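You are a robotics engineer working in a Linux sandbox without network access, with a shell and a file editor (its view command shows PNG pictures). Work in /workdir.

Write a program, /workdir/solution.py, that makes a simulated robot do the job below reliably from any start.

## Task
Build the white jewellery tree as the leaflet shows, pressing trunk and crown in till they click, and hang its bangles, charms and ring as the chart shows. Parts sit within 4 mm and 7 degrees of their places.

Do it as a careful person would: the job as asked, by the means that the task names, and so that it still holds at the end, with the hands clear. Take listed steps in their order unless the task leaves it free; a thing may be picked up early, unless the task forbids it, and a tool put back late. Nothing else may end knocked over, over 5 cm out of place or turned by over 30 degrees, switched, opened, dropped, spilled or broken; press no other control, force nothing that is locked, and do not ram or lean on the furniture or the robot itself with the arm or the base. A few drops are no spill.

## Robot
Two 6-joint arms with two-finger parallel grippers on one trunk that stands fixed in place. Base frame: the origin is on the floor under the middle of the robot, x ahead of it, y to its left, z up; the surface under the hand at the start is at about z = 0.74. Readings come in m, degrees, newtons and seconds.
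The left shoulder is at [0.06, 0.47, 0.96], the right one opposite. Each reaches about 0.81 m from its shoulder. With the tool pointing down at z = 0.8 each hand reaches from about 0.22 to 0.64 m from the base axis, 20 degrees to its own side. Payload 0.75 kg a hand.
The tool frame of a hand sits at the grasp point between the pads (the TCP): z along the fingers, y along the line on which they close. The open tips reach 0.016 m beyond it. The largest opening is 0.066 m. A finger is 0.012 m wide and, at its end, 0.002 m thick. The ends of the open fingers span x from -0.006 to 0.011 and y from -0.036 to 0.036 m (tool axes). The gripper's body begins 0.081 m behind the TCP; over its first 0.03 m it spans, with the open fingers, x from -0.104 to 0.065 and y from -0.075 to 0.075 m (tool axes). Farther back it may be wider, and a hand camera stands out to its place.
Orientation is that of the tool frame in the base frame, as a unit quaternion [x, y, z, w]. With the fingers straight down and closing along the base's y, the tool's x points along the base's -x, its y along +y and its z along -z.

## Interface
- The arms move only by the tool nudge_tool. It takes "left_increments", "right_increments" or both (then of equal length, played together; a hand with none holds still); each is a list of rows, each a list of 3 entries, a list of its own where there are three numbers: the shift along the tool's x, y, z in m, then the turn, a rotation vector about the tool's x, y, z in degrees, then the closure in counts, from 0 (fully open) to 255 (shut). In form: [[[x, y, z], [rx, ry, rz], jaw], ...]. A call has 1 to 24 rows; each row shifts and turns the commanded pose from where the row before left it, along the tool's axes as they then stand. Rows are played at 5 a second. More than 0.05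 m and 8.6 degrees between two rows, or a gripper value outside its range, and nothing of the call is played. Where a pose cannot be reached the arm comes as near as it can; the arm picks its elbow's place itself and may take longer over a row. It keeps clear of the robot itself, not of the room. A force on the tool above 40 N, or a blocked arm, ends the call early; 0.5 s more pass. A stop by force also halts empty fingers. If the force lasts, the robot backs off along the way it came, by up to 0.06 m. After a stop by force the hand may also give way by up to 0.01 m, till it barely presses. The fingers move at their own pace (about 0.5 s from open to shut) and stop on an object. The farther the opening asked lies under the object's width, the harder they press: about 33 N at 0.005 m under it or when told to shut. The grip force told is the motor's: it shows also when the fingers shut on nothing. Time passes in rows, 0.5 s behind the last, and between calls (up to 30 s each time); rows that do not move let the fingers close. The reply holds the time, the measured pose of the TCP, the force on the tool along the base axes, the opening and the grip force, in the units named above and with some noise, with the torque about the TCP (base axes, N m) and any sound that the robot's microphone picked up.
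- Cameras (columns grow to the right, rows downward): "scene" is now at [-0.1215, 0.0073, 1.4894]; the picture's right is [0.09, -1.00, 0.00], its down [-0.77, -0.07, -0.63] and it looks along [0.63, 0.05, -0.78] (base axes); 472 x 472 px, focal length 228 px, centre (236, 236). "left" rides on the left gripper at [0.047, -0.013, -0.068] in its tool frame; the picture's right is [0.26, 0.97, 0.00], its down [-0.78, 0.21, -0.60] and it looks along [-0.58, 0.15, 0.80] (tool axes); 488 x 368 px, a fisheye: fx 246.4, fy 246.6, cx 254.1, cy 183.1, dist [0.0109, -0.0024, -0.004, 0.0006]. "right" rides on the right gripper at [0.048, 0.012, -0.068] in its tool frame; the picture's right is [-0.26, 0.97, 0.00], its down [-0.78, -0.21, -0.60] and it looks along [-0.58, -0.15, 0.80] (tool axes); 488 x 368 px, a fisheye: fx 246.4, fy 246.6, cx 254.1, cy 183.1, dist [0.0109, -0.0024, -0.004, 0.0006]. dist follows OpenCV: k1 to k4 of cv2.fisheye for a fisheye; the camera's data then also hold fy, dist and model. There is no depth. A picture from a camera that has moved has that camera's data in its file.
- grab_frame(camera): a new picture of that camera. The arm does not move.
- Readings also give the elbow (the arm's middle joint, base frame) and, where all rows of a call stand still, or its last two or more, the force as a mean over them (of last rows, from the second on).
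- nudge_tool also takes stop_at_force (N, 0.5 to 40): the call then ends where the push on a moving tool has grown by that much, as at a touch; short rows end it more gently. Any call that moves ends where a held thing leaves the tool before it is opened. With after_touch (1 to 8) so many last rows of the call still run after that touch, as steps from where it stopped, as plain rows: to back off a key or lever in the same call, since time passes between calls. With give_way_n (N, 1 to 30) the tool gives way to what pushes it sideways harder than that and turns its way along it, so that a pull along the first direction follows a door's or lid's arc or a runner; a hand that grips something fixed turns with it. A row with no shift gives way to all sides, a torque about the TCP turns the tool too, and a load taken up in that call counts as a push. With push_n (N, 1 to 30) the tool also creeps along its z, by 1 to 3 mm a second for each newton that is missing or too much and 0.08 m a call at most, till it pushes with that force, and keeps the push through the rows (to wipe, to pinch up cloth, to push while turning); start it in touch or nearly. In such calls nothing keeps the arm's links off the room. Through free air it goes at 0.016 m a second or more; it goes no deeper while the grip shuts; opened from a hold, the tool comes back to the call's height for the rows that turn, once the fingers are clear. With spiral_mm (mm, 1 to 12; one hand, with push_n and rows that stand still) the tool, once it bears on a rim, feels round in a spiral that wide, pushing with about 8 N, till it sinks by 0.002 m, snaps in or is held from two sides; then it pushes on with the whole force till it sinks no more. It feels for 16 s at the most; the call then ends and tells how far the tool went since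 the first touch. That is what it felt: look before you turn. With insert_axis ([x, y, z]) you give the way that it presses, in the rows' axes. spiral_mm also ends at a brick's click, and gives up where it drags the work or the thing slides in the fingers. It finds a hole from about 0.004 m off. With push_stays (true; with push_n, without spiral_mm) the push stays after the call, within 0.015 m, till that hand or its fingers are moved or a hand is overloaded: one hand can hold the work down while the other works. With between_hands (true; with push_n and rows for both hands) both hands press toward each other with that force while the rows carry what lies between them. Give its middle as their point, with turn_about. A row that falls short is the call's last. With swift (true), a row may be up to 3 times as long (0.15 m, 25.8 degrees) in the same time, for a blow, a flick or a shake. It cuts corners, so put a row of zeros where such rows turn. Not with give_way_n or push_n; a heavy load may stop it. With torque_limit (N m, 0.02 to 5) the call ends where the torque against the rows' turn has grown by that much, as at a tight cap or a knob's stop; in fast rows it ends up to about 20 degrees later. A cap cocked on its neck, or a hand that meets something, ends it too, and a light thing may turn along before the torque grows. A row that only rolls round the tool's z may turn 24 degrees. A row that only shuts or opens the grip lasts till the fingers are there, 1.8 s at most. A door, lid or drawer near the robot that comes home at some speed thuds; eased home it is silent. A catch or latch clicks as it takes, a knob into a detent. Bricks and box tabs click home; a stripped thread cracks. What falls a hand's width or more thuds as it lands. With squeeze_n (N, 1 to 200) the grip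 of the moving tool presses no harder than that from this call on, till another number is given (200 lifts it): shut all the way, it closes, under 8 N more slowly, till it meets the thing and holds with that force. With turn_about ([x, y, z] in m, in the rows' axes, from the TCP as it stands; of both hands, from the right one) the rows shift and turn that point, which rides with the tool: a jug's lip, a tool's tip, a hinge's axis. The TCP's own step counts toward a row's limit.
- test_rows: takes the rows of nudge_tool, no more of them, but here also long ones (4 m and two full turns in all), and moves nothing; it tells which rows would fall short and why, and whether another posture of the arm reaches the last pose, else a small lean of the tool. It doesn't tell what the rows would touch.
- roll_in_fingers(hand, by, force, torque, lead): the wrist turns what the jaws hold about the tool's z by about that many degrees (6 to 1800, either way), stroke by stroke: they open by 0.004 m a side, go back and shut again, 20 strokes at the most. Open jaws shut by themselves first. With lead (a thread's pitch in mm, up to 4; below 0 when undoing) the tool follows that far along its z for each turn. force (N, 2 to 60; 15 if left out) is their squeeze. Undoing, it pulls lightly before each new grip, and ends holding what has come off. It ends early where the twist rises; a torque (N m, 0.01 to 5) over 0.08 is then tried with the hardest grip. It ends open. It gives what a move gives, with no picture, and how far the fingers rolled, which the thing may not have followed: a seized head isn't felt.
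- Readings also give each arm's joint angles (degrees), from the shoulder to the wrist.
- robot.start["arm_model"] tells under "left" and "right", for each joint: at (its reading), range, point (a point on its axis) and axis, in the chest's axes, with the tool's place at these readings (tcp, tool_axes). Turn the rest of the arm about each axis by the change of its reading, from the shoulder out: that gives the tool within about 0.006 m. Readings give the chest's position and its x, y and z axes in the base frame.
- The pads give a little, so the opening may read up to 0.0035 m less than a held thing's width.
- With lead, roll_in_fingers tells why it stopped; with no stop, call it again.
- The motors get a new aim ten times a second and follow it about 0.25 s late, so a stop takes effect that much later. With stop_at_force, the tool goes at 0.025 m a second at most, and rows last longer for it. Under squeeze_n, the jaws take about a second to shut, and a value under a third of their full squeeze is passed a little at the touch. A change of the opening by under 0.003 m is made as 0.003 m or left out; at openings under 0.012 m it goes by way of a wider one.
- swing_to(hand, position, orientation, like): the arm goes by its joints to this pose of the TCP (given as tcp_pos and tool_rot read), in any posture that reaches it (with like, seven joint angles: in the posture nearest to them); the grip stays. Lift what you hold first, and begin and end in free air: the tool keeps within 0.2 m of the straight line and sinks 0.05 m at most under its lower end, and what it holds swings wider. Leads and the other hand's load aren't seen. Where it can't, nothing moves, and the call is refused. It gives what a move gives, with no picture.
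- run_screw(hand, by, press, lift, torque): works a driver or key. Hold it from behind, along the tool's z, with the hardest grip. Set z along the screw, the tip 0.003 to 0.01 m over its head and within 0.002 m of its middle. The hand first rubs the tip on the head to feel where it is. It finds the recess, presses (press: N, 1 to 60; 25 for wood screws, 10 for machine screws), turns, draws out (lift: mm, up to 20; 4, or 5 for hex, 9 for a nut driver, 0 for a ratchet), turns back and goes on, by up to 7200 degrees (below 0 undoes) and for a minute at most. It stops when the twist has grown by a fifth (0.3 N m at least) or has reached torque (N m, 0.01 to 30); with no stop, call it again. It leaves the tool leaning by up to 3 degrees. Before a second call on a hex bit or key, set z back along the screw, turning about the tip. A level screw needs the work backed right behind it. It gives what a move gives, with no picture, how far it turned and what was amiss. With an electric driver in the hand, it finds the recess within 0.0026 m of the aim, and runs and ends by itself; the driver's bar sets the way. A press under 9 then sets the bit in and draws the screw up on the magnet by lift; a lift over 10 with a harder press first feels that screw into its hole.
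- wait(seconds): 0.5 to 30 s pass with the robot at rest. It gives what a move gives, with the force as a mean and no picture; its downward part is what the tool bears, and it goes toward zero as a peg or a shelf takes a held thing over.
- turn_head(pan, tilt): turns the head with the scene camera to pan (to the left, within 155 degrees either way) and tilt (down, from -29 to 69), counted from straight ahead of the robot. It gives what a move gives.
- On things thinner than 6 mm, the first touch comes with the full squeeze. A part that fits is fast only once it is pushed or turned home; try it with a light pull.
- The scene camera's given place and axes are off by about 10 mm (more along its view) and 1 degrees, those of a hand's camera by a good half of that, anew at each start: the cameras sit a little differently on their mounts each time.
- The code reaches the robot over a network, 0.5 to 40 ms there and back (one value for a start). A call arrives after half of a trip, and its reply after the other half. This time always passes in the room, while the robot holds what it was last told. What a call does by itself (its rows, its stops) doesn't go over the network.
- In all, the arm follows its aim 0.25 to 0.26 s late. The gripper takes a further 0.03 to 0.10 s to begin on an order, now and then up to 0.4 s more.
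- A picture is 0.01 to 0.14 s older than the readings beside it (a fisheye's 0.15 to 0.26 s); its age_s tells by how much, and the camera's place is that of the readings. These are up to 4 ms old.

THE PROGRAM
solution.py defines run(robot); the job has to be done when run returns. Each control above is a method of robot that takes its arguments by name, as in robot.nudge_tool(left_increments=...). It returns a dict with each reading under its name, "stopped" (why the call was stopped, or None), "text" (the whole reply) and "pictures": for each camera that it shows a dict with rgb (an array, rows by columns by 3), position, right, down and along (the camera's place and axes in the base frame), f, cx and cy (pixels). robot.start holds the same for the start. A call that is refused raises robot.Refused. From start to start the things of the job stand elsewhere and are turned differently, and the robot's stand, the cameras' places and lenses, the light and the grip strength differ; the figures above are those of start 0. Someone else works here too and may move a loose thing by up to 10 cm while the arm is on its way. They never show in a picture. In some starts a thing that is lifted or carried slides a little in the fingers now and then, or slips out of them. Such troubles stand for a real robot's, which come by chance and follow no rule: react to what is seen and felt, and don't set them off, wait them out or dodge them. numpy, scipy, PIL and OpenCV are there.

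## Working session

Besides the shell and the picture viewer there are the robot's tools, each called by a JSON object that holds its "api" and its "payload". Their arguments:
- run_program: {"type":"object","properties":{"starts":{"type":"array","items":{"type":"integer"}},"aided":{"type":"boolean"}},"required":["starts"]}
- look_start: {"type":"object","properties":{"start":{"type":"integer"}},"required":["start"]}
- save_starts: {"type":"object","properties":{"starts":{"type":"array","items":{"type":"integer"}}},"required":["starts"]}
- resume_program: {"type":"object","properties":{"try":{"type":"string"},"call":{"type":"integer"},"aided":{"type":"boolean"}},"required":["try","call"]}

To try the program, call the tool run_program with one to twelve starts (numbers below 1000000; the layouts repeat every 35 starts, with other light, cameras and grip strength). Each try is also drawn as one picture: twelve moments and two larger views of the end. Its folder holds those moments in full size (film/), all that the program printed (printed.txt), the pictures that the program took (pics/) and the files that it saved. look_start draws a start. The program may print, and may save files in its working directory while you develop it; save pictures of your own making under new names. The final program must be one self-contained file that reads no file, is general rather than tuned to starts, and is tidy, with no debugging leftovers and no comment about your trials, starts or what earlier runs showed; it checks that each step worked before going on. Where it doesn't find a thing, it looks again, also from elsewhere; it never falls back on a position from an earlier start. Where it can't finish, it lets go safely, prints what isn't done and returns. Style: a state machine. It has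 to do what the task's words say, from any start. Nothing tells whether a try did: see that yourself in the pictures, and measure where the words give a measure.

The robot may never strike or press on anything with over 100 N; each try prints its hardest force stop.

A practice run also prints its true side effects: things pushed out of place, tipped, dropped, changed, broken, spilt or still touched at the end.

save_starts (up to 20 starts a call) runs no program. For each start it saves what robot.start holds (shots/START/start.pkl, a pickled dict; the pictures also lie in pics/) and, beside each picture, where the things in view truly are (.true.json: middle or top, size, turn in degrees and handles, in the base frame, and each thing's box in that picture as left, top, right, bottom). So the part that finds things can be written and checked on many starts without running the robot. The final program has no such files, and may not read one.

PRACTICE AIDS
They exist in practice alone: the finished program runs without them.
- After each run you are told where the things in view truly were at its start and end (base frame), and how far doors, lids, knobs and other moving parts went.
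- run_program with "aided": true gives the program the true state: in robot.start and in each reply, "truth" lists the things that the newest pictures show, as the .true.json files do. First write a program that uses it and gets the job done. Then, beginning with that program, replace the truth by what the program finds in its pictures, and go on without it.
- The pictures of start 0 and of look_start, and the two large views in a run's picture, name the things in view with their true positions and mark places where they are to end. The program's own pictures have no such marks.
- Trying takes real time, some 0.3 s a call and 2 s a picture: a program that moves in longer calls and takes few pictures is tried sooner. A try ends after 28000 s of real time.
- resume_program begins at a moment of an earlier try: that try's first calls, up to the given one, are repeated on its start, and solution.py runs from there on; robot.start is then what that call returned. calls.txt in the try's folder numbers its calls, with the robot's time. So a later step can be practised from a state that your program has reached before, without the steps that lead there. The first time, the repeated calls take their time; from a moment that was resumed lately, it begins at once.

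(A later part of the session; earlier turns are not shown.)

{"api": "run_program", "payload": {"starts": [105,112,83,87,88,90,91,93,94,95]}}

```text
start 105: the program ran to its end; ended at 2158 s after 1328 calls; force stops 0; side effects: none; picture: runs/028_start105/film.png
truly, at the start (base frame, m): long bough middle [0.291, 0.331, 0.789], turned 90.0 degrees; purple resin bangle middle [0.525, -0.165, 0.783], turned 0.0 degrees; long bough middle [0.338, 0.331, 0.789], turned 90.0 degrees; teal resin bangle middle [0.525, -0.217, 0.783], turned 0.0 degrees; medium bough middle [0.385, 0.322, 0.789], turned 90.0 degrees; red resin bangle middle [0.525, -0.269, 0.783], turned 0.0 degrees; medium bough middle [0.432, 0.322, 0.789], turned 90.0 degrees; yellow resin bangle middle [0.433, -0.165, 0.783], turned 0.0 degrees; short bough middle [0.478, 0.313, 0.79], turned 90.0 degrees; blue resin bangle middle [0.433, -0.217, 0.783], turned 0.0 degrees; short bough middle [0.525, 0.313, 0.79], turned 90.0 degrees; orange resin bangle middle [0.433, -0.269, 0.783], turned 0.0 degrees; heart hoop charm middle [0.343, -0.25, 0.781], turned 0.0 degrees; square hoop charm middle [0.343, -0.295, 0.781], turned 0.0 degrees; ring spur middle [0.356, -0.014, 0.781], turned 59.0 degrees; green resin ring middle [0.453, -0.118, 0.756], turned 67.0 degrees
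truly, at the end (base frame, m): long bough middle [0.501, -0.045, 0.869], turned -66.0 degrees; purple resin bangle middle [0.508, -0.058, 0.844], turned 26.0 degrees; long bough middle [0.419, 0.145, 0.869], turned 114.0 degrees; teal resin bangle middle [0.411, 0.159, 0.844], turned 26.0 degrees; medium bough middle [0.418, -0.035, 0.945], turned -116.0 degrees; red resin bangle middle [0.416, -0.04, 0.919], turned -25.0 degrees; medium bough middle [0.502, 0.135, 0.945], turned 64.0 degrees; yellow resin bangle middle [0.503, 0.14, 0.92], turned 146.0 degrees; short bough middle [0.492, -0.029, 1.005], turned -68.0 degrees; blue resin bangle middle [0.492, -0.027, 0.98], turned 23.0 degrees; short bough middle [0.429, 0.129, 1.005], turned 112.0 degrees; orange resin bangle middle [0.429, 0.127, 0.98], turned 27.0 degrees; heart hoop charm middle [0.434, 0.009, 1.035], turned 148.0 degrees; square hoop charm middle [0.486, 0.092, 1.035], turned -32.0 degrees; ring spur middle [0.405, 0.05, 0.788], turned 89.0 degrees; green resin ring middle [0.406, 0.05, 0.785], turned -39.0 degrees
The tree is built and hung.

start 112: the program ran to its end; ended at 3532 s after 2069 calls; force stops 0; side effects: none; picture: runs/028_start112/film.png
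truly, at the start (base frame, m): long bough middle [0.391, 0.281, 0.789], turned 90.0 degrees; purple resin bangle middle [0.625, -0.215, 0.783], turned 0.0 degrees; long bough middle [0.438, 0.281, 0.789], turned 90.0 degrees; teal resin bangle middle [0.625, -0.267, 0.783], turned 0.0 degrees; medium bough middle [0.485, 0.272, 0.789], turned 90.0 degrees; red resin bangle middle [0.625, -0.319, 0.783], turned 0.0 degrees; medium bough middle [0.532, 0.272, 0.789], turned 90.0 degrees; yellow resin bangle middle [0.533, -0.215, 0.783], turned 0.0 degrees; short bough middle [0.578, 0.263, 0.79], turned 90.0 degrees; blue resin bangle middle [0.533, -0.267, 0.783], turned 0.0 degrees; short bough middle [0.625, 0.263, 0.79], turned 90.0 degrees; orange resin bangle middle [0.533, -0.319, 0.783], turned 0.0 degrees; heart hoop charm middle [0.443, -0.3, 0.781], turned 0.0 degrees; square hoop charm middle [0.443, -0.345, 0.781], turned 0.0 degrees; ring spur middle [0.45, -0.07, 0.781], turned -6.0 degrees; green resin ring middle [0.322, -0.076, 0.745], turned -14.0 degrees
truly, at the end (base frame, m): long bough middle [0.606, -0.096, 0.869], turned -65.0 degrees; purple resin bangle middle [0.613, -0.106, 0.843], turned 28.0 degrees; long bough middle [0.52, 0.092, 0.869], turned 115.0 degrees; teal resin bangle middle [0.513, 0.107, 0.843], turned 28.0 degrees; medium bough middle [0.522, -0.088, 0.945], turned -115.0 degrees; red resin bangle middle [0.521, -0.093, 0.919], turned -25.0 degrees; medium bough middle [0.605, 0.083, 0.945], turned 65.0 degrees; yellow resin bangle middle [0.605, 0.088, 0.92], turned -6.0 degrees; short bough middle [0.597, -0.08, 1.005], turned -67.0 degrees; blue resin bangle middle [0.597, -0.079, 0.98], turned 25.0 degrees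; short bough middle [0.53, 0.076, 1.005], turned 113.0 degrees; orange resin bangle middle [0.53, 0.075, 0.98], turned 25.0 degrees; heart hoop charm middle [0.539, -0.045, 1.035], turned -29.0 degrees; square hoop charm middle [0.587, 0.041, 1.035], turned 151.0 degrees; ring spur middle [0.508, -0.003, 0.788], turned -1.0 degrees; green resin ring middle [0.51, -0.003, 0.785], turned 76.0 degrees
pick: the left arm is held up
pick: the left arm is held up
pick: the left arm is held up
pick: the left arm is held up
pick: the left arm is held up
pick: the left arm is held up
pick: no hand can take the long trunk
pick: the left arm is held up
pick: the left arm is held up
pick: the left arm is held up
pick: the left arm is held up
pick: the left arm is held up
pick: the left arm is held up
pick: the left arm is held up
pick: the spur is not where it was
The tree is built and hung.

start 83: the program ran to its end; ended at 2244 s after 1443 calls; force stops 0; side effects: none; picture: runs/028_start83/film.png
truly, at the start (base frame, m): long bough middle [0.391, 0.231, 0.789], turned 90.0 degrees; purple resin bangle middle [0.625, -0.265, 0.783], turned 0.0 degrees; long bough middle [0.438, 0.231, 0.789], turned 90.0 degrees; teal resin bangle middle [0.625, -0.317, 0.783], turned 0.0 degrees; medium bough middle [0.485, 0.222, 0.789], turned 90.0 degrees; red resin bangle middle [0.625, -0.369, 0.783], turned 0.0 degrees; medium bough middle [0.532, 0.222, 0.789], turned 90.0 degrees; yellow resin bangle middle [0.533, -0.265, 0.783], turned 0.0 degrees; short bough middle [0.578, 0.213, 0.79], turned 90.0 degrees; blue resin bangle middle [0.533, -0.317, 0.783], turned 0.0 degrees; short bough middle [0.625, 0.213, 0.79], turned 90.0 degrees; orange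 resin bangle middle [0.533, -0.369, 0.783], turned 0.0 degrees; ring spur middle [0.683, 0.151, 0.77], turned 174.0 degrees; green resin ring middle [0.632, -0.149, 0.756], turned -97.0 degrees; long trunk piece middle [0.39, 0.08, 0.804], turned -90.0 degrees; medium trunk piece middle [0.39, -0.03, 0.797], turned -90.0 degrees
truly, at the end (base frame, m): long bough middle [0.604, -0.148, 0.869], turned -67.0 degrees; purple resin bangle middle [0.61, -0.159, 0.844], turned 23.0 degrees; long bough middle [0.523, 0.044, 0.869], turned 113.0 degrees; teal resin bangle middle [0.517, 0.055, 0.844], turned 22.0 degrees; medium bough middle [0.519, -0.136, 0.945], turned -117.0 degrees; red resin bangle middle [0.518, -0.141, 0.919], turned -28.0 degrees; medium bough middle [0.608, 0.032, 0.945], turned 63.0 degrees; yellow resin bangle middle [0.608, 0.036, 0.92], turned 157.0 degrees; short bough middle [0.594, -0.131, 1.005], turned -69.0 degrees; blue resin bangle middle [0.593, -0.13, 0.98], turned -165.0 degrees; short bough middle [0.533, 0.027, 1.005], turned 111.0 degrees; orange resin bangle middle [0.534, 0.026, 0.98], turned 20.0 degrees; heart hoop charm middle [0.538, -0.093, 1.035], turned -34.0 degrees; square hoop charm middle [0.59, -0.011, 1.035], turned -29.0 degrees; ring spur middle [0.508, -0.051, 0.788], turned 180.0 degrees; green resin ring middle [0.51, -0.053, 0.785], turned -56.0 degrees
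insert: the short left bough is not seen in the hand
pick: the spur is not where it was
inspect: stopped in row 12 (right hand): the held thing left the tool; the commanded pose is now the measured one
The tree is built and hung.

start 87: the program ran to its end; ended at 2421 s after 1380 calls; force stops 0; side effects: none; picture: runs/028_start87/film.png
truly, at the start (base frame, m): long bough middle [0.341, 0.281, 0.789], turned 90.0 degrees; purple resin bangle middle [0.575, -0.215, 0.783], turned 0.0 degrees; long bough middle [0.388, 0.281, 0.789], turned 90.0 degrees; teal resin bangle middle [0.575, -0.267, 0.783], turned 0.0 degrees; medium bough middle [0.435, 0.272, 0.789], turned 90.0 degrees; red resin bangle middle [0.575, -0.319, 0.783], turned 0.0 degrees; medium bough middle [0.482, 0.272, 0.789], turned 90.0 degrees; yellow resin bangle middle [0.483, -0.215, 0.783], turned 0.0 degrees; short bough middle [0.528, 0.263, 0.79], turned 90.0 degrees; blue resin bangle middle [0.483, -0.267, 0.783], turned 0.0 degrees; short bough middle [0.575, 0.263, 0.79], turned 90.0 degrees; orange resin bangle middle [0.483, -0.319, 0.783], turned 0.0 degrees; heart hoop charm middle [0.393, -0.3, 0.781], turned 0.0 degrees; square hoop charm middle [0.393, -0.345, 0.781], turned 0.0 degrees; ring spur middle [0.63, 0.301, 0.77], turned -72.0 degrees; green resin ring middle [0.458, -0.399, 0.745], turned -15.0 degrees
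truly, at the end (base frame, m): long bough middle [0.552, -0.095, 0.869], turned -66.0 degrees; purple resin bangle middle [0.559, -0.108, 0.844], turned 24.0 degrees; long bough middle [0.469, 0.095, 0.869], turned 114.0 degrees; teal resin bangle middle [0.462, 0.108, 0.843], turned 20.0 degrees; medium bough middle [0.468, -0.085, 0.945], turned -116.0 degrees; red resin bangle middle [0.466, -0.09, 0.919], turned -26.0 degrees; medium bough middle [0.553, 0.085, 0.945], turned 64.0 degrees; yellow resin bangle middle [0.553, 0.089, 0.919], turned 0.0 degrees; short bough middle [0.542, -0.079, 1.005], turned -68.0 degrees; blue resin bangle middle [0.542, -0.077, 0.98], turned 22.0 degrees; short bough middle [0.479, 0.079, 1.005], turned 112.0 degrees; orange resin bangle middle [0.48, 0.077, 0.98], turned 22.0 degrees; heart hoop charm middle [0.485, -0.043, 1.035], turned 149.0 degrees; square hoop charm middle [0.536, 0.042, 1.035], turned 148.0 degrees; long trunk piece middle [0.51, 0.0, 0.81], turned 90.0 degrees; medium trunk piece middle [0.51, 0.0, 0.893], turned 90.0 degrees
The tree is built and hung.

start 88: the program ran to its end; ended at 2175 s after 1346 calls; force stops 0; side effects: none; picture: runs/028_start88/film.png
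truly, at the start (base frame, m): long bough middle [0.391, 0.331, 0.789], turned 90.0 degrees; purple resin bangle middle [0.625, -0.165, 0.783], turned 0.0 degrees; long bough middle [0.438, 0.331, 0.789], turned 90.0 degrees; teal resin bangle middle [0.625, -0.217, 0.783], turned 0.0 degrees; medium bough middle [0.485, 0.322, 0.789], turned 90.0 degrees; red resin bangle middle [0.625, -0.269, 0.783], turned 0.0 degrees; medium bough middle [0.532, 0.322, 0.789], turned 90.0 degrees; yellow resin bangle middle [0.533, -0.165, 0.783], turned 0.0 degrees; short bough middle [0.578, 0.313, 0.79], turned 90.0 degrees; blue resin bangle middle [0.533, -0.217, 0.783], turned 0.0 degrees; short bough middle [0.625, 0.313, 0.79], turned 90.0 degrees; orange resin bangle middle [0.533, -0.269, 0.783], turned 0.0 degrees; square hoop charm middle [0.443, -0.295, 0.781], turned 0.0 degrees; ring spur middle [0.313, 0.215, 0.77], turned -57.0 degrees; green resin ring middle [0.404, -0.004, 0.756], turned 88.0 degrees; long trunk piece middle [0.446, 0.1, 0.772], turned -85.0 degrees
truly, at the end (base frame, m): long bough middle [0.601, -0.044, 0.869], turned -66.0 degrees; purple resin bangle middle [0.608, -0.056, 0.844], turned 24.0 degrees; long bough middle [0.518, 0.145, 0.869], turned 114.0 degrees; teal resin bangle middle [0.511, 0.157, 0.844], turned -160.0 degrees; medium bough middle [0.519, -0.035, 0.945], turned -115.0 degrees; red resin bangle middle [0.518, -0.04, 0.919], turned -21.0 degrees; medium bough middle [0.6, 0.136, 0.945], turned 65.0 degrees; yellow resin bangle middle [0.6, 0.14, 0.92], turned 161.0 degrees; short bough middle [0.592, -0.028, 1.005], turned -67.0 degrees; blue resin bangle middle [0.592, -0.027, 0.98], turned 22.0 degrees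; short bough middle [0.527, 0.129, 1.005], turned 113.0 degrees; orange resin bangle middle [0.527, 0.128, 0.98], turned 29.0 degrees; heart hoop charm middle [0.534, 0.009, 1.035], turned -32.0 degrees; square hoop charm middle [0.585, 0.092, 1.035], turned 148.0 degrees; ring spur middle [0.504, 0.05, 0.788], turned 2.0 degrees; green resin ring middle [0.503, 0.051, 0.785], turned -156.0 degrees
hand_over: the left arm has fallen short
The tree is built and hung.

start 90: the program ran to its end; ended at 2944 s after 1708 calls; force stops 2, the hardest at 40 N; side effects: none; picture: runs/028_start90/film.png
truly, at the start (base frame, m): long bough middle [0.341, 0.281, 0.789], turned 90.0 degrees; purple resin bangle middle [0.575, -0.215, 0.783], turned 0.0 degrees; long bough middle [0.388, 0.281, 0.789], turned 90.0 degrees; teal resin bangle middle [0.575, -0.267, 0.783], turned 0.0 degrees; medium bough middle [0.435, 0.272, 0.789], turned 90.0 degrees; red resin bangle middle [0.575, -0.319, 0.783], turned 0.0 degrees; medium bough middle [0.482, 0.272, 0.789], turned 90.0 degrees; yellow resin bangle middle [0.483, -0.215, 0.783], turned 0.0 degrees; short bough middle [0.528, 0.263, 0.79], turned 90.0 degrees; blue resin bangle middle [0.483, -0.267, 0.783], turned 0.0 degrees; short bough middle [0.575, 0.263, 0.79], turned 90.0 degrees; orange resin bangle middle [0.483, -0.319, 0.783], turned 0.0 degrees; heart hoop charm middle [0.393, -0.3, 0.781], turned 0.0 degrees; square hoop charm middle [0.393, -0.345, 0.781], turned 0.0 degrees; ring spur middle [0.622, 0.101, 0.77], turned 33.0 degrees; green resin ring middle [0.271, -0.103, 0.745], turned 6.0 degrees
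truly, at the end (base frame, m): long bough middle [0.551, -0.095, 0.869], turned -66.0 degrees; purple resin bangle middle [0.559, -0.107, 0.843], turned 26.0 degrees; long bough middle [0.468, 0.095, 0.869], turned 114.0 degrees; teal resin bangle middle [0.462, 0.106, 0.844], turned 23.0 degrees; medium bough middle [0.469, -0.085, 0.945], turned -115.0 degrees; red resin bangle middle [0.468, -0.09, 0.92], turned -24.0 degrees; medium bough middle [0.551, 0.085, 0.945], turned 65.0 degrees; yellow resin bangle middle [0.551, 0.09, 0.919], turned -31.0 degrees; short bough middle [0.543, -0.078, 1.005], turned -67.0 degrees; blue resin bangle middle [0.543, -0.076, 0.98], turned 24.0 degrees; short bough middle [0.477, 0.079, 1.005], turned 113.0 degrees; orange resin bangle middle [0.478, 0.076, 0.98], turned 24.0 degrees; heart hoop charm middle [0.485, -0.042, 1.035], turned -31.0 degrees; square hoop charm middle [0.534, 0.041, 1.035], turned 146.0 degrees; ring spur middle [0.455, 0.0, 0.788], turned 90.0 degrees; green resin ring middle [0.455, -0.001, 0.785], turned 133.0 degrees
pick: the green ring is not where it was
pick: the green ring is not where it was
pick: the left arm is held up
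pick: stopped in row 2 (right hand): the force on the tool passed its limit at 40 N (the readings are from after the stop); the commanded pose is now the measured one
pick: the green ring is not where it was
pick: the left arm is held up
pick: stopped in row 2 (right hand): the force on the tool passed its limit at 40 N (the readings are from after the stop); the commanded pose is now the measured one
pick: the fingers have missed the green ring
hang: the square charm has turned too far in the fingers
The tree is built and hung.

start 91: the program ran to its end; ended at 2259 s after 1379 calls; force stops 0; side effects: none; picture: runs/028_start91/film.png
truly, at the start (base frame, m): long bough middle [0.391, 0.231, 0.789], turned 90.0 degrees; purple resin bangle middle [0.625, -0.265, 0.783], turned 0.0 degrees; long bough middle [0.438, 0.231, 0.789], turned 90.0 degrees; teal resin bangle middle [0.625, -0.317, 0.783], turned 0.0 degrees; medium bough middle [0.485, 0.222, 0.789], turned 90.0 degrees; red resin bangle middle [0.625, -0.369, 0.783], turned 0.0 degrees; medium bough middle [0.532, 0.222, 0.789], turned 90.0 degrees; yellow resin bangle middle [0.533, -0.265, 0.783], turned 0.0 degrees; short bough middle [0.578, 0.213, 0.79], turned 90.0 degrees; blue resin bangle middle [0.533, -0.317, 0.783], turned 0.0 degrees; short bough middle [0.625, 0.213, 0.79], turned 90.0 degrees; orange resin bangle middle [0.533, -0.369, 0.783], turned 0.0 degrees; ring spur middle [0.532, 0.112, 0.781], turned -123.0 degrees; long trunk piece middle [0.339, 0.078, 0.765], turned -75.0 degrees; medium trunk piece middle [0.399, -0.014, 0.777], turned 34.0 degrees; short trunk piece middle [0.356, -0.459, 0.749], turned 4.0 degrees
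truly, at the end (base frame, m): long bough middle [0.601, -0.144, 0.869], turned -66.0 degrees; purple resin bangle middle [0.607, -0.156, 0.844], turned 25.0 degrees; long bough middle [0.518, 0.046, 0.869], turned 114.0 degrees; teal resin bangle middle [0.511, 0.059, 0.843], turned 24.0 degrees; medium bough middle [0.517, -0.134, 0.945], turned -116.0 degrees; red resin bangle middle [0.515, -0.139, 0.92], turned -24.0 degrees; medium bough middle [0.601, 0.036, 0.945], turned 64.0 degrees; yellow resin bangle middle [0.602, 0.041, 0.919], turned 22.0 degrees; short bough middle [0.591, -0.128, 1.005], turned -68.0 degrees; blue resin bangle middle [0.59, -0.126, 0.98], turned 25.0 degrees; short bough middle [0.527, 0.029, 1.005], turned 112.0 degrees; orange resin bangle middle [0.527, 0.028, 0.98], turned 23.0 degrees; heart hoop charm middle [0.535, -0.089, 1.035], turned -32.0 degrees; square hoop charm middle [0.585, -0.007, 1.035], turned 149.0 degrees; ring spur middle [0.504, -0.049, 0.788], turned -90.0 degrees; green resin ring middle [0.505, -0.05, 0.785], turned 62.0 degrees
The tree is built and hung.

start 93: the program ran to its end; ended at 2243 s after 1421 calls; force stops 0; side effects: none; picture: runs/028_start93/film.png
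truly, at the start (base frame, m): long bough middle [0.341, 0.281, 0.789], turned 90.0 degrees; purple resin bangle middle [0.575, -0.215, 0.783], turned 0.0 degrees; long bough middle [0.388, 0.281, 0.789], turned 90.0 degrees; teal resin bangle middle [0.575, -0.267, 0.783], turned 0.0 degrees; medium bough middle [0.435, 0.272, 0.789], turned 90.0 degrees; red resin bangle middle [0.575, -0.319, 0.783], turned 0.0 degrees; medium bough middle [0.482, 0.272, 0.789], turned 90.0 degrees; yellow resin bangle middle [0.483, -0.215, 0.783], turned 0.0 degrees; short bough middle [0.528, 0.263, 0.79], turned 90.0 degrees; blue resin bangle middle [0.483, -0.267, 0.783], turned 0.0 degrees; short bough middle [0.575, 0.263, 0.79], turned 90.0 degrees; orange resin bangle middle [0.483, -0.319, 0.783], turned 0.0 degrees; heart hoop charm middle [0.393, -0.3, 0.781], turned 0.0 degrees; square hoop charm middle [0.393, -0.345, 0.781], turned 0.0 degrees; ring spur middle [0.591, -0.079, 0.781], turned -170.0 degrees; green resin ring middle [0.372, -0.429, 0.745], turned -161.0 degrees
truly, at the end (base frame, m): long bough middle [0.551, -0.096, 0.869], turned -66.0 degrees; purple resin bangle middle [0.558, -0.109, 0.844], turned 23.0 degrees; long bough middle [0.469, 0.095, 0.869], turned 114.0 degrees; teal resin bangle middle [0.463, 0.107, 0.844], turned 22.0 degrees; medium bough middle [0.466, -0.084, 0.945], turned -117.0 degrees; red resin bangle middle [0.465, -0.089, 0.92], turned -22.0 degrees; medium bough middle [0.554, 0.084, 0.945], turned 63.0 degrees; yellow resin bangle middle [0.555, 0.088, 0.92], turned -15.0 degrees; short bough middle [0.541, -0.08, 1.005], turned -69.0 degrees; blue resin bangle middle [0.54, -0.079, 0.98], turned 21.0 degrees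; short bough middle [0.48, 0.079, 1.005], turned 111.0 degrees; orange resin bangle middle [0.481, 0.078, 0.98], turned 23.0 degrees; heart hoop charm middle [0.484, -0.041, 1.035], turned 147.0 degrees; square hoop charm middle [0.536, 0.04, 1.035], turned -33.0 degrees; long trunk piece middle [0.51, 0.0, 0.81], turned 90.0 degrees; medium trunk piece middle [0.51, 0.0, 0.893], turned 89.0 degrees
insert: the spur is not seen in the hand
The tree is built and hung.

start 94: the program ran to its end; ended at 2459 s after 1532 calls; force stops 0; side effects: none; picture: runs/028_start94/film.png
truly, at the start (base frame, m): long bough middle [0.391, 0.181, 0.789], turned 90.0 degrees; purple resin bangle middle [0.625, -0.315, 0.783], turned 0.0 degrees; long bough middle [0.438, 0.181, 0.789], turned 90.0 degrees; teal resin bangle middle [0.625, -0.367, 0.783], turned 0.0 degrees; medium bough middle [0.485, 0.172, 0.789], turned 90.0 degrees; red resin bangle middle [0.625, -0.419, 0.783], turned 0.0 degrees; medium bough middle [0.532, 0.172, 0.789], turned 90.0 degrees; yellow resin bangle middle [0.533, -0.315, 0.783], turned 0.0 degrees; short bough middle [0.578, 0.163, 0.79], turned 90.0 degrees; blue resin bangle middle [0.533, -0.367, 0.783], turned 0.0 degrees; short bough middle [0.625, 0.163, 0.79], turned 90.0 degrees; orange resin bangle middle [0.533, -0.419, 0.783], turned 0.0 degrees; heart hoop charm middle [0.443, -0.4, 0.781], turned 0.0 degrees; square hoop charm middle [0.443, -0.445, 0.781], turned 0.0 degrees; ring spur middle [0.528, 0.053, 0.781], turned 88.0 degrees; green resin ring middle [0.443, -0.178, 0.756], turned 175.0 degrees
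truly, at the end (base frame, m): long bough middle [0.605, -0.194, 0.869], turned -65.0 degrees; purple resin bangle middle [0.612, -0.206, 0.843], turned 25.0 degrees; long bough middle [0.521, -0.004, 0.869], turned 115.0 degrees; teal resin bangle middle [0.514, 0.009, 0.843], turned 24.0 degrees; medium bough middle [0.521, -0.184, 0.945], turned -116.0 degrees; red resin bangle middle [0.519, -0.189, 0.92], turned -24.0 degrees; medium bough middle [0.605, -0.014, 0.945], turned 64.0 degrees; yellow resin bangle middle [0.606, -0.009, 0.92], turned 158.0 degrees; short bough middle [0.594, -0.178, 1.005], turned -68.0 degrees; blue resin bangle middle [0.594, -0.176, 0.98], turned 22.0 degrees; short bough middle [0.53, -0.02, 1.005], turned 112.0 degrees; orange resin bangle middle [0.531, -0.02, 0.98], turned 27.0 degrees; heart hoop charm middle [0.538, -0.14, 1.035], turned 149.0 degrees; square hoop charm middle [0.587, -0.058, 1.035], turned -30.0 degrees; ring spur middle [0.508, -0.099, 0.788], turned 2.0 degrees; green resin ring middle [0.508, -0.097, 0.785], turned 102.0 degrees
The tree is built and hung.

start 95: the program ran to its end; ended at 2483 s after 1524 calls; force stops 0; side effects: none; picture: runs/028_start95/film.png
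truly, at the start (base frame, m): long bough middle [0.391, 0.331, 0.789], turned 90.0 degrees; purple resin bangle middle [0.625, -0.165, 0.783], turned 0.0 degrees; long bough middle [0.438, 0.331, 0.789], turned 90.0 degrees; teal resin bangle middle [0.625, -0.217, 0.783], turned 0.0 degrees; medium bough middle [0.485, 0.322, 0.789], turned 90.0 degrees; red resin bangle middle [0.625, -0.269, 0.783], turned 0.0 degrees; medium bough middle [0.532, 0.322, 0.789], turned 90.0 degrees; yellow resin bangle middle [0.533, -0.165, 0.783], turned 0.0 degrees; short bough middle [0.578, 0.313, 0.79], turned 90.0 degrees; blue resin bangle middle [0.533, -0.217, 0.783], turned 0.0 degrees; short bough middle [0.625, 0.313, 0.79], turned 90.0 degrees; orange resin bangle middle [0.533, -0.269, 0.783], turned 0.0 degrees; heart hoop charm middle [0.443, -0.25, 0.781], turned 0.0 degrees; ring spur middle [0.528, 0.226, 0.781], turned -119.0 degrees; green resin ring middle [0.354, -0.296, 0.756], turned -2.0 degrees; long trunk piece middle [0.42, 0.152, 0.762], turned 95.0 degrees
truly, at the end (base frame, m): long bough middle [0.601, -0.046, 0.869], turned -66.0 degrees; purple resin bangle middle [0.608, -0.059, 0.844], turned 26.0 degrees; long bough middle [0.52, 0.145, 0.869], turned 114.0 degrees; teal resin bangle middle [0.512, 0.158, 0.844], turned 40.0 degrees; medium bough middle [0.517, -0.035, 0.945], turned -116.0 degrees; red resin bangle middle [0.516, -0.04, 0.919], turned -25.0 degrees; medium bough middle [0.604, 0.134, 0.945], turned 64.0 degrees; yellow resin bangle middle [0.604, 0.138, 0.92], turned 161.0 degrees; short bough middle [0.592, -0.029, 1.005], turned -68.0 degrees; blue resin bangle middle [0.592, -0.028, 0.98], turned 23.0 degrees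; short bough middle [0.529, 0.128, 1.005], turned 112.0 degrees; orange resin bangle middle [0.528, 0.128, 0.98], turned -153.0 degrees; heart hoop charm middle [0.536, 0.008, 1.035], turned -30.0 degrees; square hoop charm middle [0.586, 0.092, 1.035], turned 149.0 degrees; long trunk piece middle [0.56, 0.05, 0.81], turned 90.0 degrees; medium trunk piece middle [0.56, 0.05, 0.893], turned 90.0 degrees
The tree is built and hung.
```

```bash
cd /workdir; ls runs/028_start87 runs/028_start87/film; ls runs/028_start112/pics | wc -l; ls runs/028_start112/pics | head -5; head -c 900 runs/028_start112/calls.txt; python3 - <<'E'
import cv2,numpy as np
a=[cv2.imread('runs/028_start%d/film.png'%s) for s in (87,93,95)];print(a[0].shape)
h=a[0].shape[0]
cv2.imwrite('tmp/a.png',a[0])
E
```

```text
runs/028_start87:
calls.txt
film
film.png
pics
printed.txt
solution.py

runs/028_start87/film:
00_0s.png
01_52s.png
02_109s.png
03_194s.png
04_347s.png
05_560s.png
06_854s.png
07_1110s.png
08_1390s.png
09_1632s.png
10_2009s.png
11_2421s.png
1404
000_left.json
000_left.png
000_right.json
000_right.png
000_scene.json
1 0.9 s swing_to
2 3.6 s nudge_tool
3 4.3 s swing_to
4 8.4 s nudge_tool
5 8.4 s grab_frame
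6 11.9 s nudge_tool
7 13.4 s nudge_tool
8 13.4 s grab_frame
9 14.9 s nudge_tool
10 14.9 s grab_frame
11 16.5 s nudge_tool
12 16.5 s grab_frame
13 19.8 s nudge_tool
14 21.3 s nudge_tool
15 21.3 s grab_frame
16 22.8 s nudge_tool
17 22.8 s grab_frame
18 24.3 s nudge_tool
19 24.3 s grab_frame
20 28.0 s nudge_tool
21 28.0 s grab_frame
22 32.4 s nudge_tool
23 32.4 s grab_frame
24 34.6 s nudge_tool
25 34.6 s grab_frame
26 40.1 s nudge_tool
27 40.1 s grab_frame
28 45.5 s nudge_tool
29 47.4 s nudge_tool
30 47.5 s grab_frame
31 50.9 s nudge_tool
32 50.9 s grab_frame
33 54.9 s nudge_tool
34 54.9 s grab_frame
35 60.3 s nudge_tool
36 63.8 s nudge_tool
37 63.8 s grab_frame
38 67.8 s nudge_tool
39 67.8 s grab_frame
40 70.3 s nudge_tool
41 70.3 s grab_frame
42 73.8 s nudge_tool
43 73.8 s grab_frame
44 79.2 s nudge(1000, 1280, 3)
```

View /workdir/tmp/a.png

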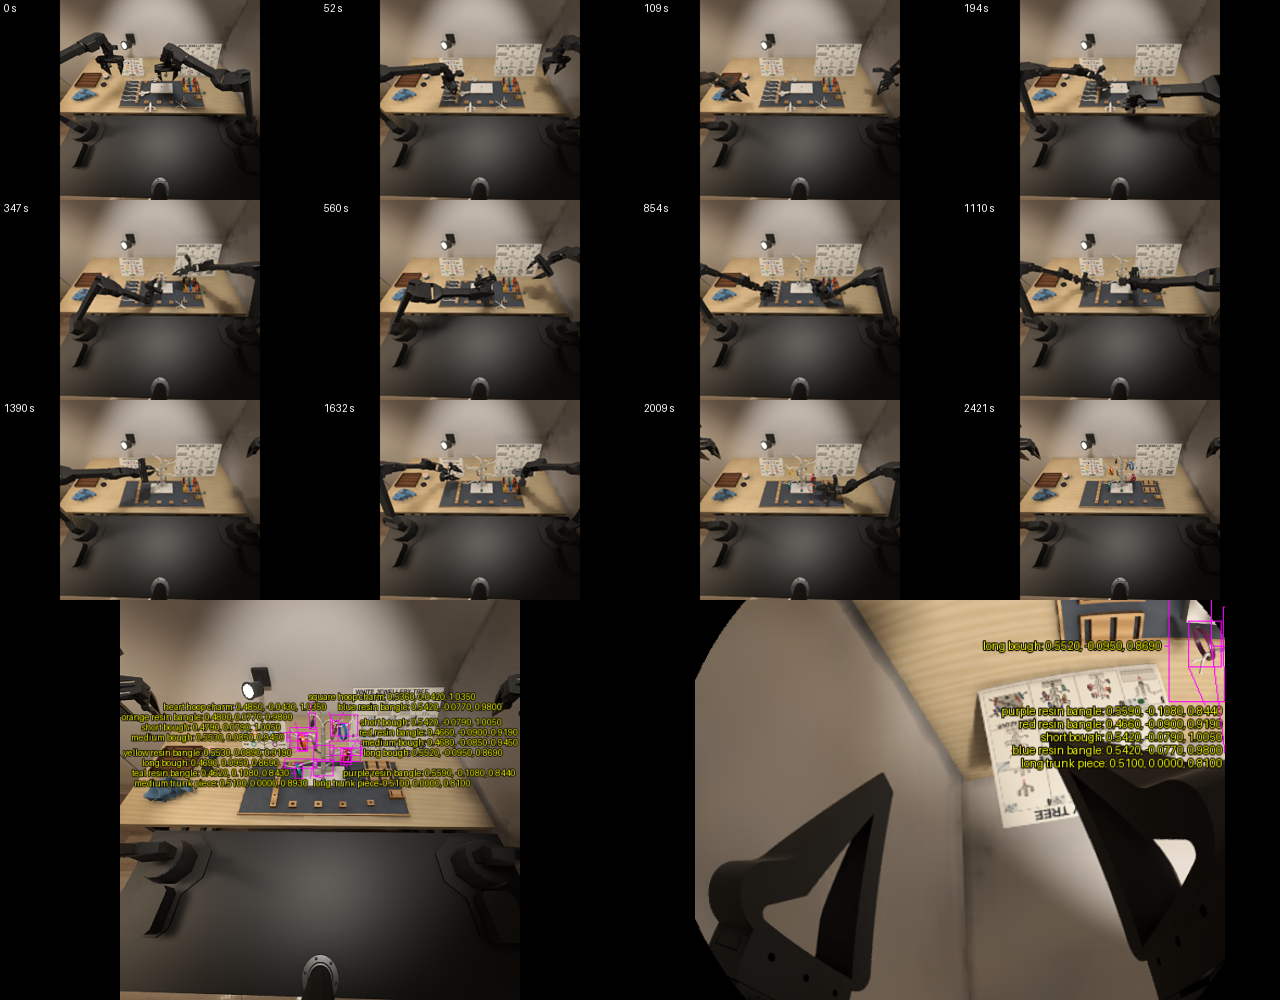

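```bash
cd /workdir && ls && cmp solution.py tmp/final_028.py && echo same && ls runs | tail -30
```

```text
__pycache__
exp
mk.py
pics
runs
shots
solution.py
src
start0
tmp
same
026_start102
026_start106
026_start68
026_start69
026_start72
026_start73
026_start74
026_start75
026_start92
026_start96
027_start51
027_start76
027_start78
027_start79
027_start80
027_start81
027_start82
027_start84
027_start85
027_start89
028_start105
028_start112
028_start83
028_start87
028_start88
028_start90
028_start91
028_start93
028_start94
028_start95
```

```bash
cd /workdir && for s in 112 90 87 93 95; do echo "== $s"; cat runs/028_start$s/printed.txt; ls runs/028_start$s/pics | wc -l; ls runs/028_start$s/pics | tail -8; done
```

```text
== 112
pick: the left arm is held up
pick: the left arm is held up
pick: the left arm is held up
pick: the left arm is held up
pick: the left arm is held up
pick: the left arm is held up
pick: no hand can take the long trunk
pick: the left arm is held up
pick: the left arm is held up
pick: the left arm is held up
pick: the left arm is held up
pick: the left arm is held up
pick: the left arm is held up
pick: the left arm is held up
pick: the spur is not where it was
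The tree is built and hung.
1404
983_left.json
983_left.png
984_right.json
984_right.png
997_left.json
997_left.png
998_right.json
998_right.png
== 90
pick: the green ring is not where it was
pick: the green ring is not where it was
pick: the left arm is held up
pick: stopped in row 2 (right hand): the force on the tool passed its limit at 40 N (the readings are from after the stop); the commanded pose is now the measured one
pick: the green ring is not where it was
pick: the left arm is held up
pick: stopped in row 2 (right hand): the force on the tool passed its limit at 40 N (the readings are from after the stop); the commanded pose is now the measured one
pick: the fingers have missed the green ring
hang: the square charm has turned too far in the fingers
The tree is built and hung.
1168
991_left.json
991_left.png
992_right.json
992_right.png
995_right.json
995_right.png
997_right.json
997_right.png
== 87
The tree is built and hung.
956
977_right.json
977_right.png
979_right.json
979_right.png
992_left.json
992_left.png
993_right.json
993_right.png
== 93
insert: the spur is not seen in the hand
The tree is built and hung.
994
991_right.json
991_right.png
993_right.json
993_right.png
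995_right.json
995_right.png
998_right.json
998_right.png
== 95
The tree is built and hung.
1104
995_left.json
995_left.png
996_right.json
996_right.png
998_left.json
998_left.png
999_right.json
999_right.png
```

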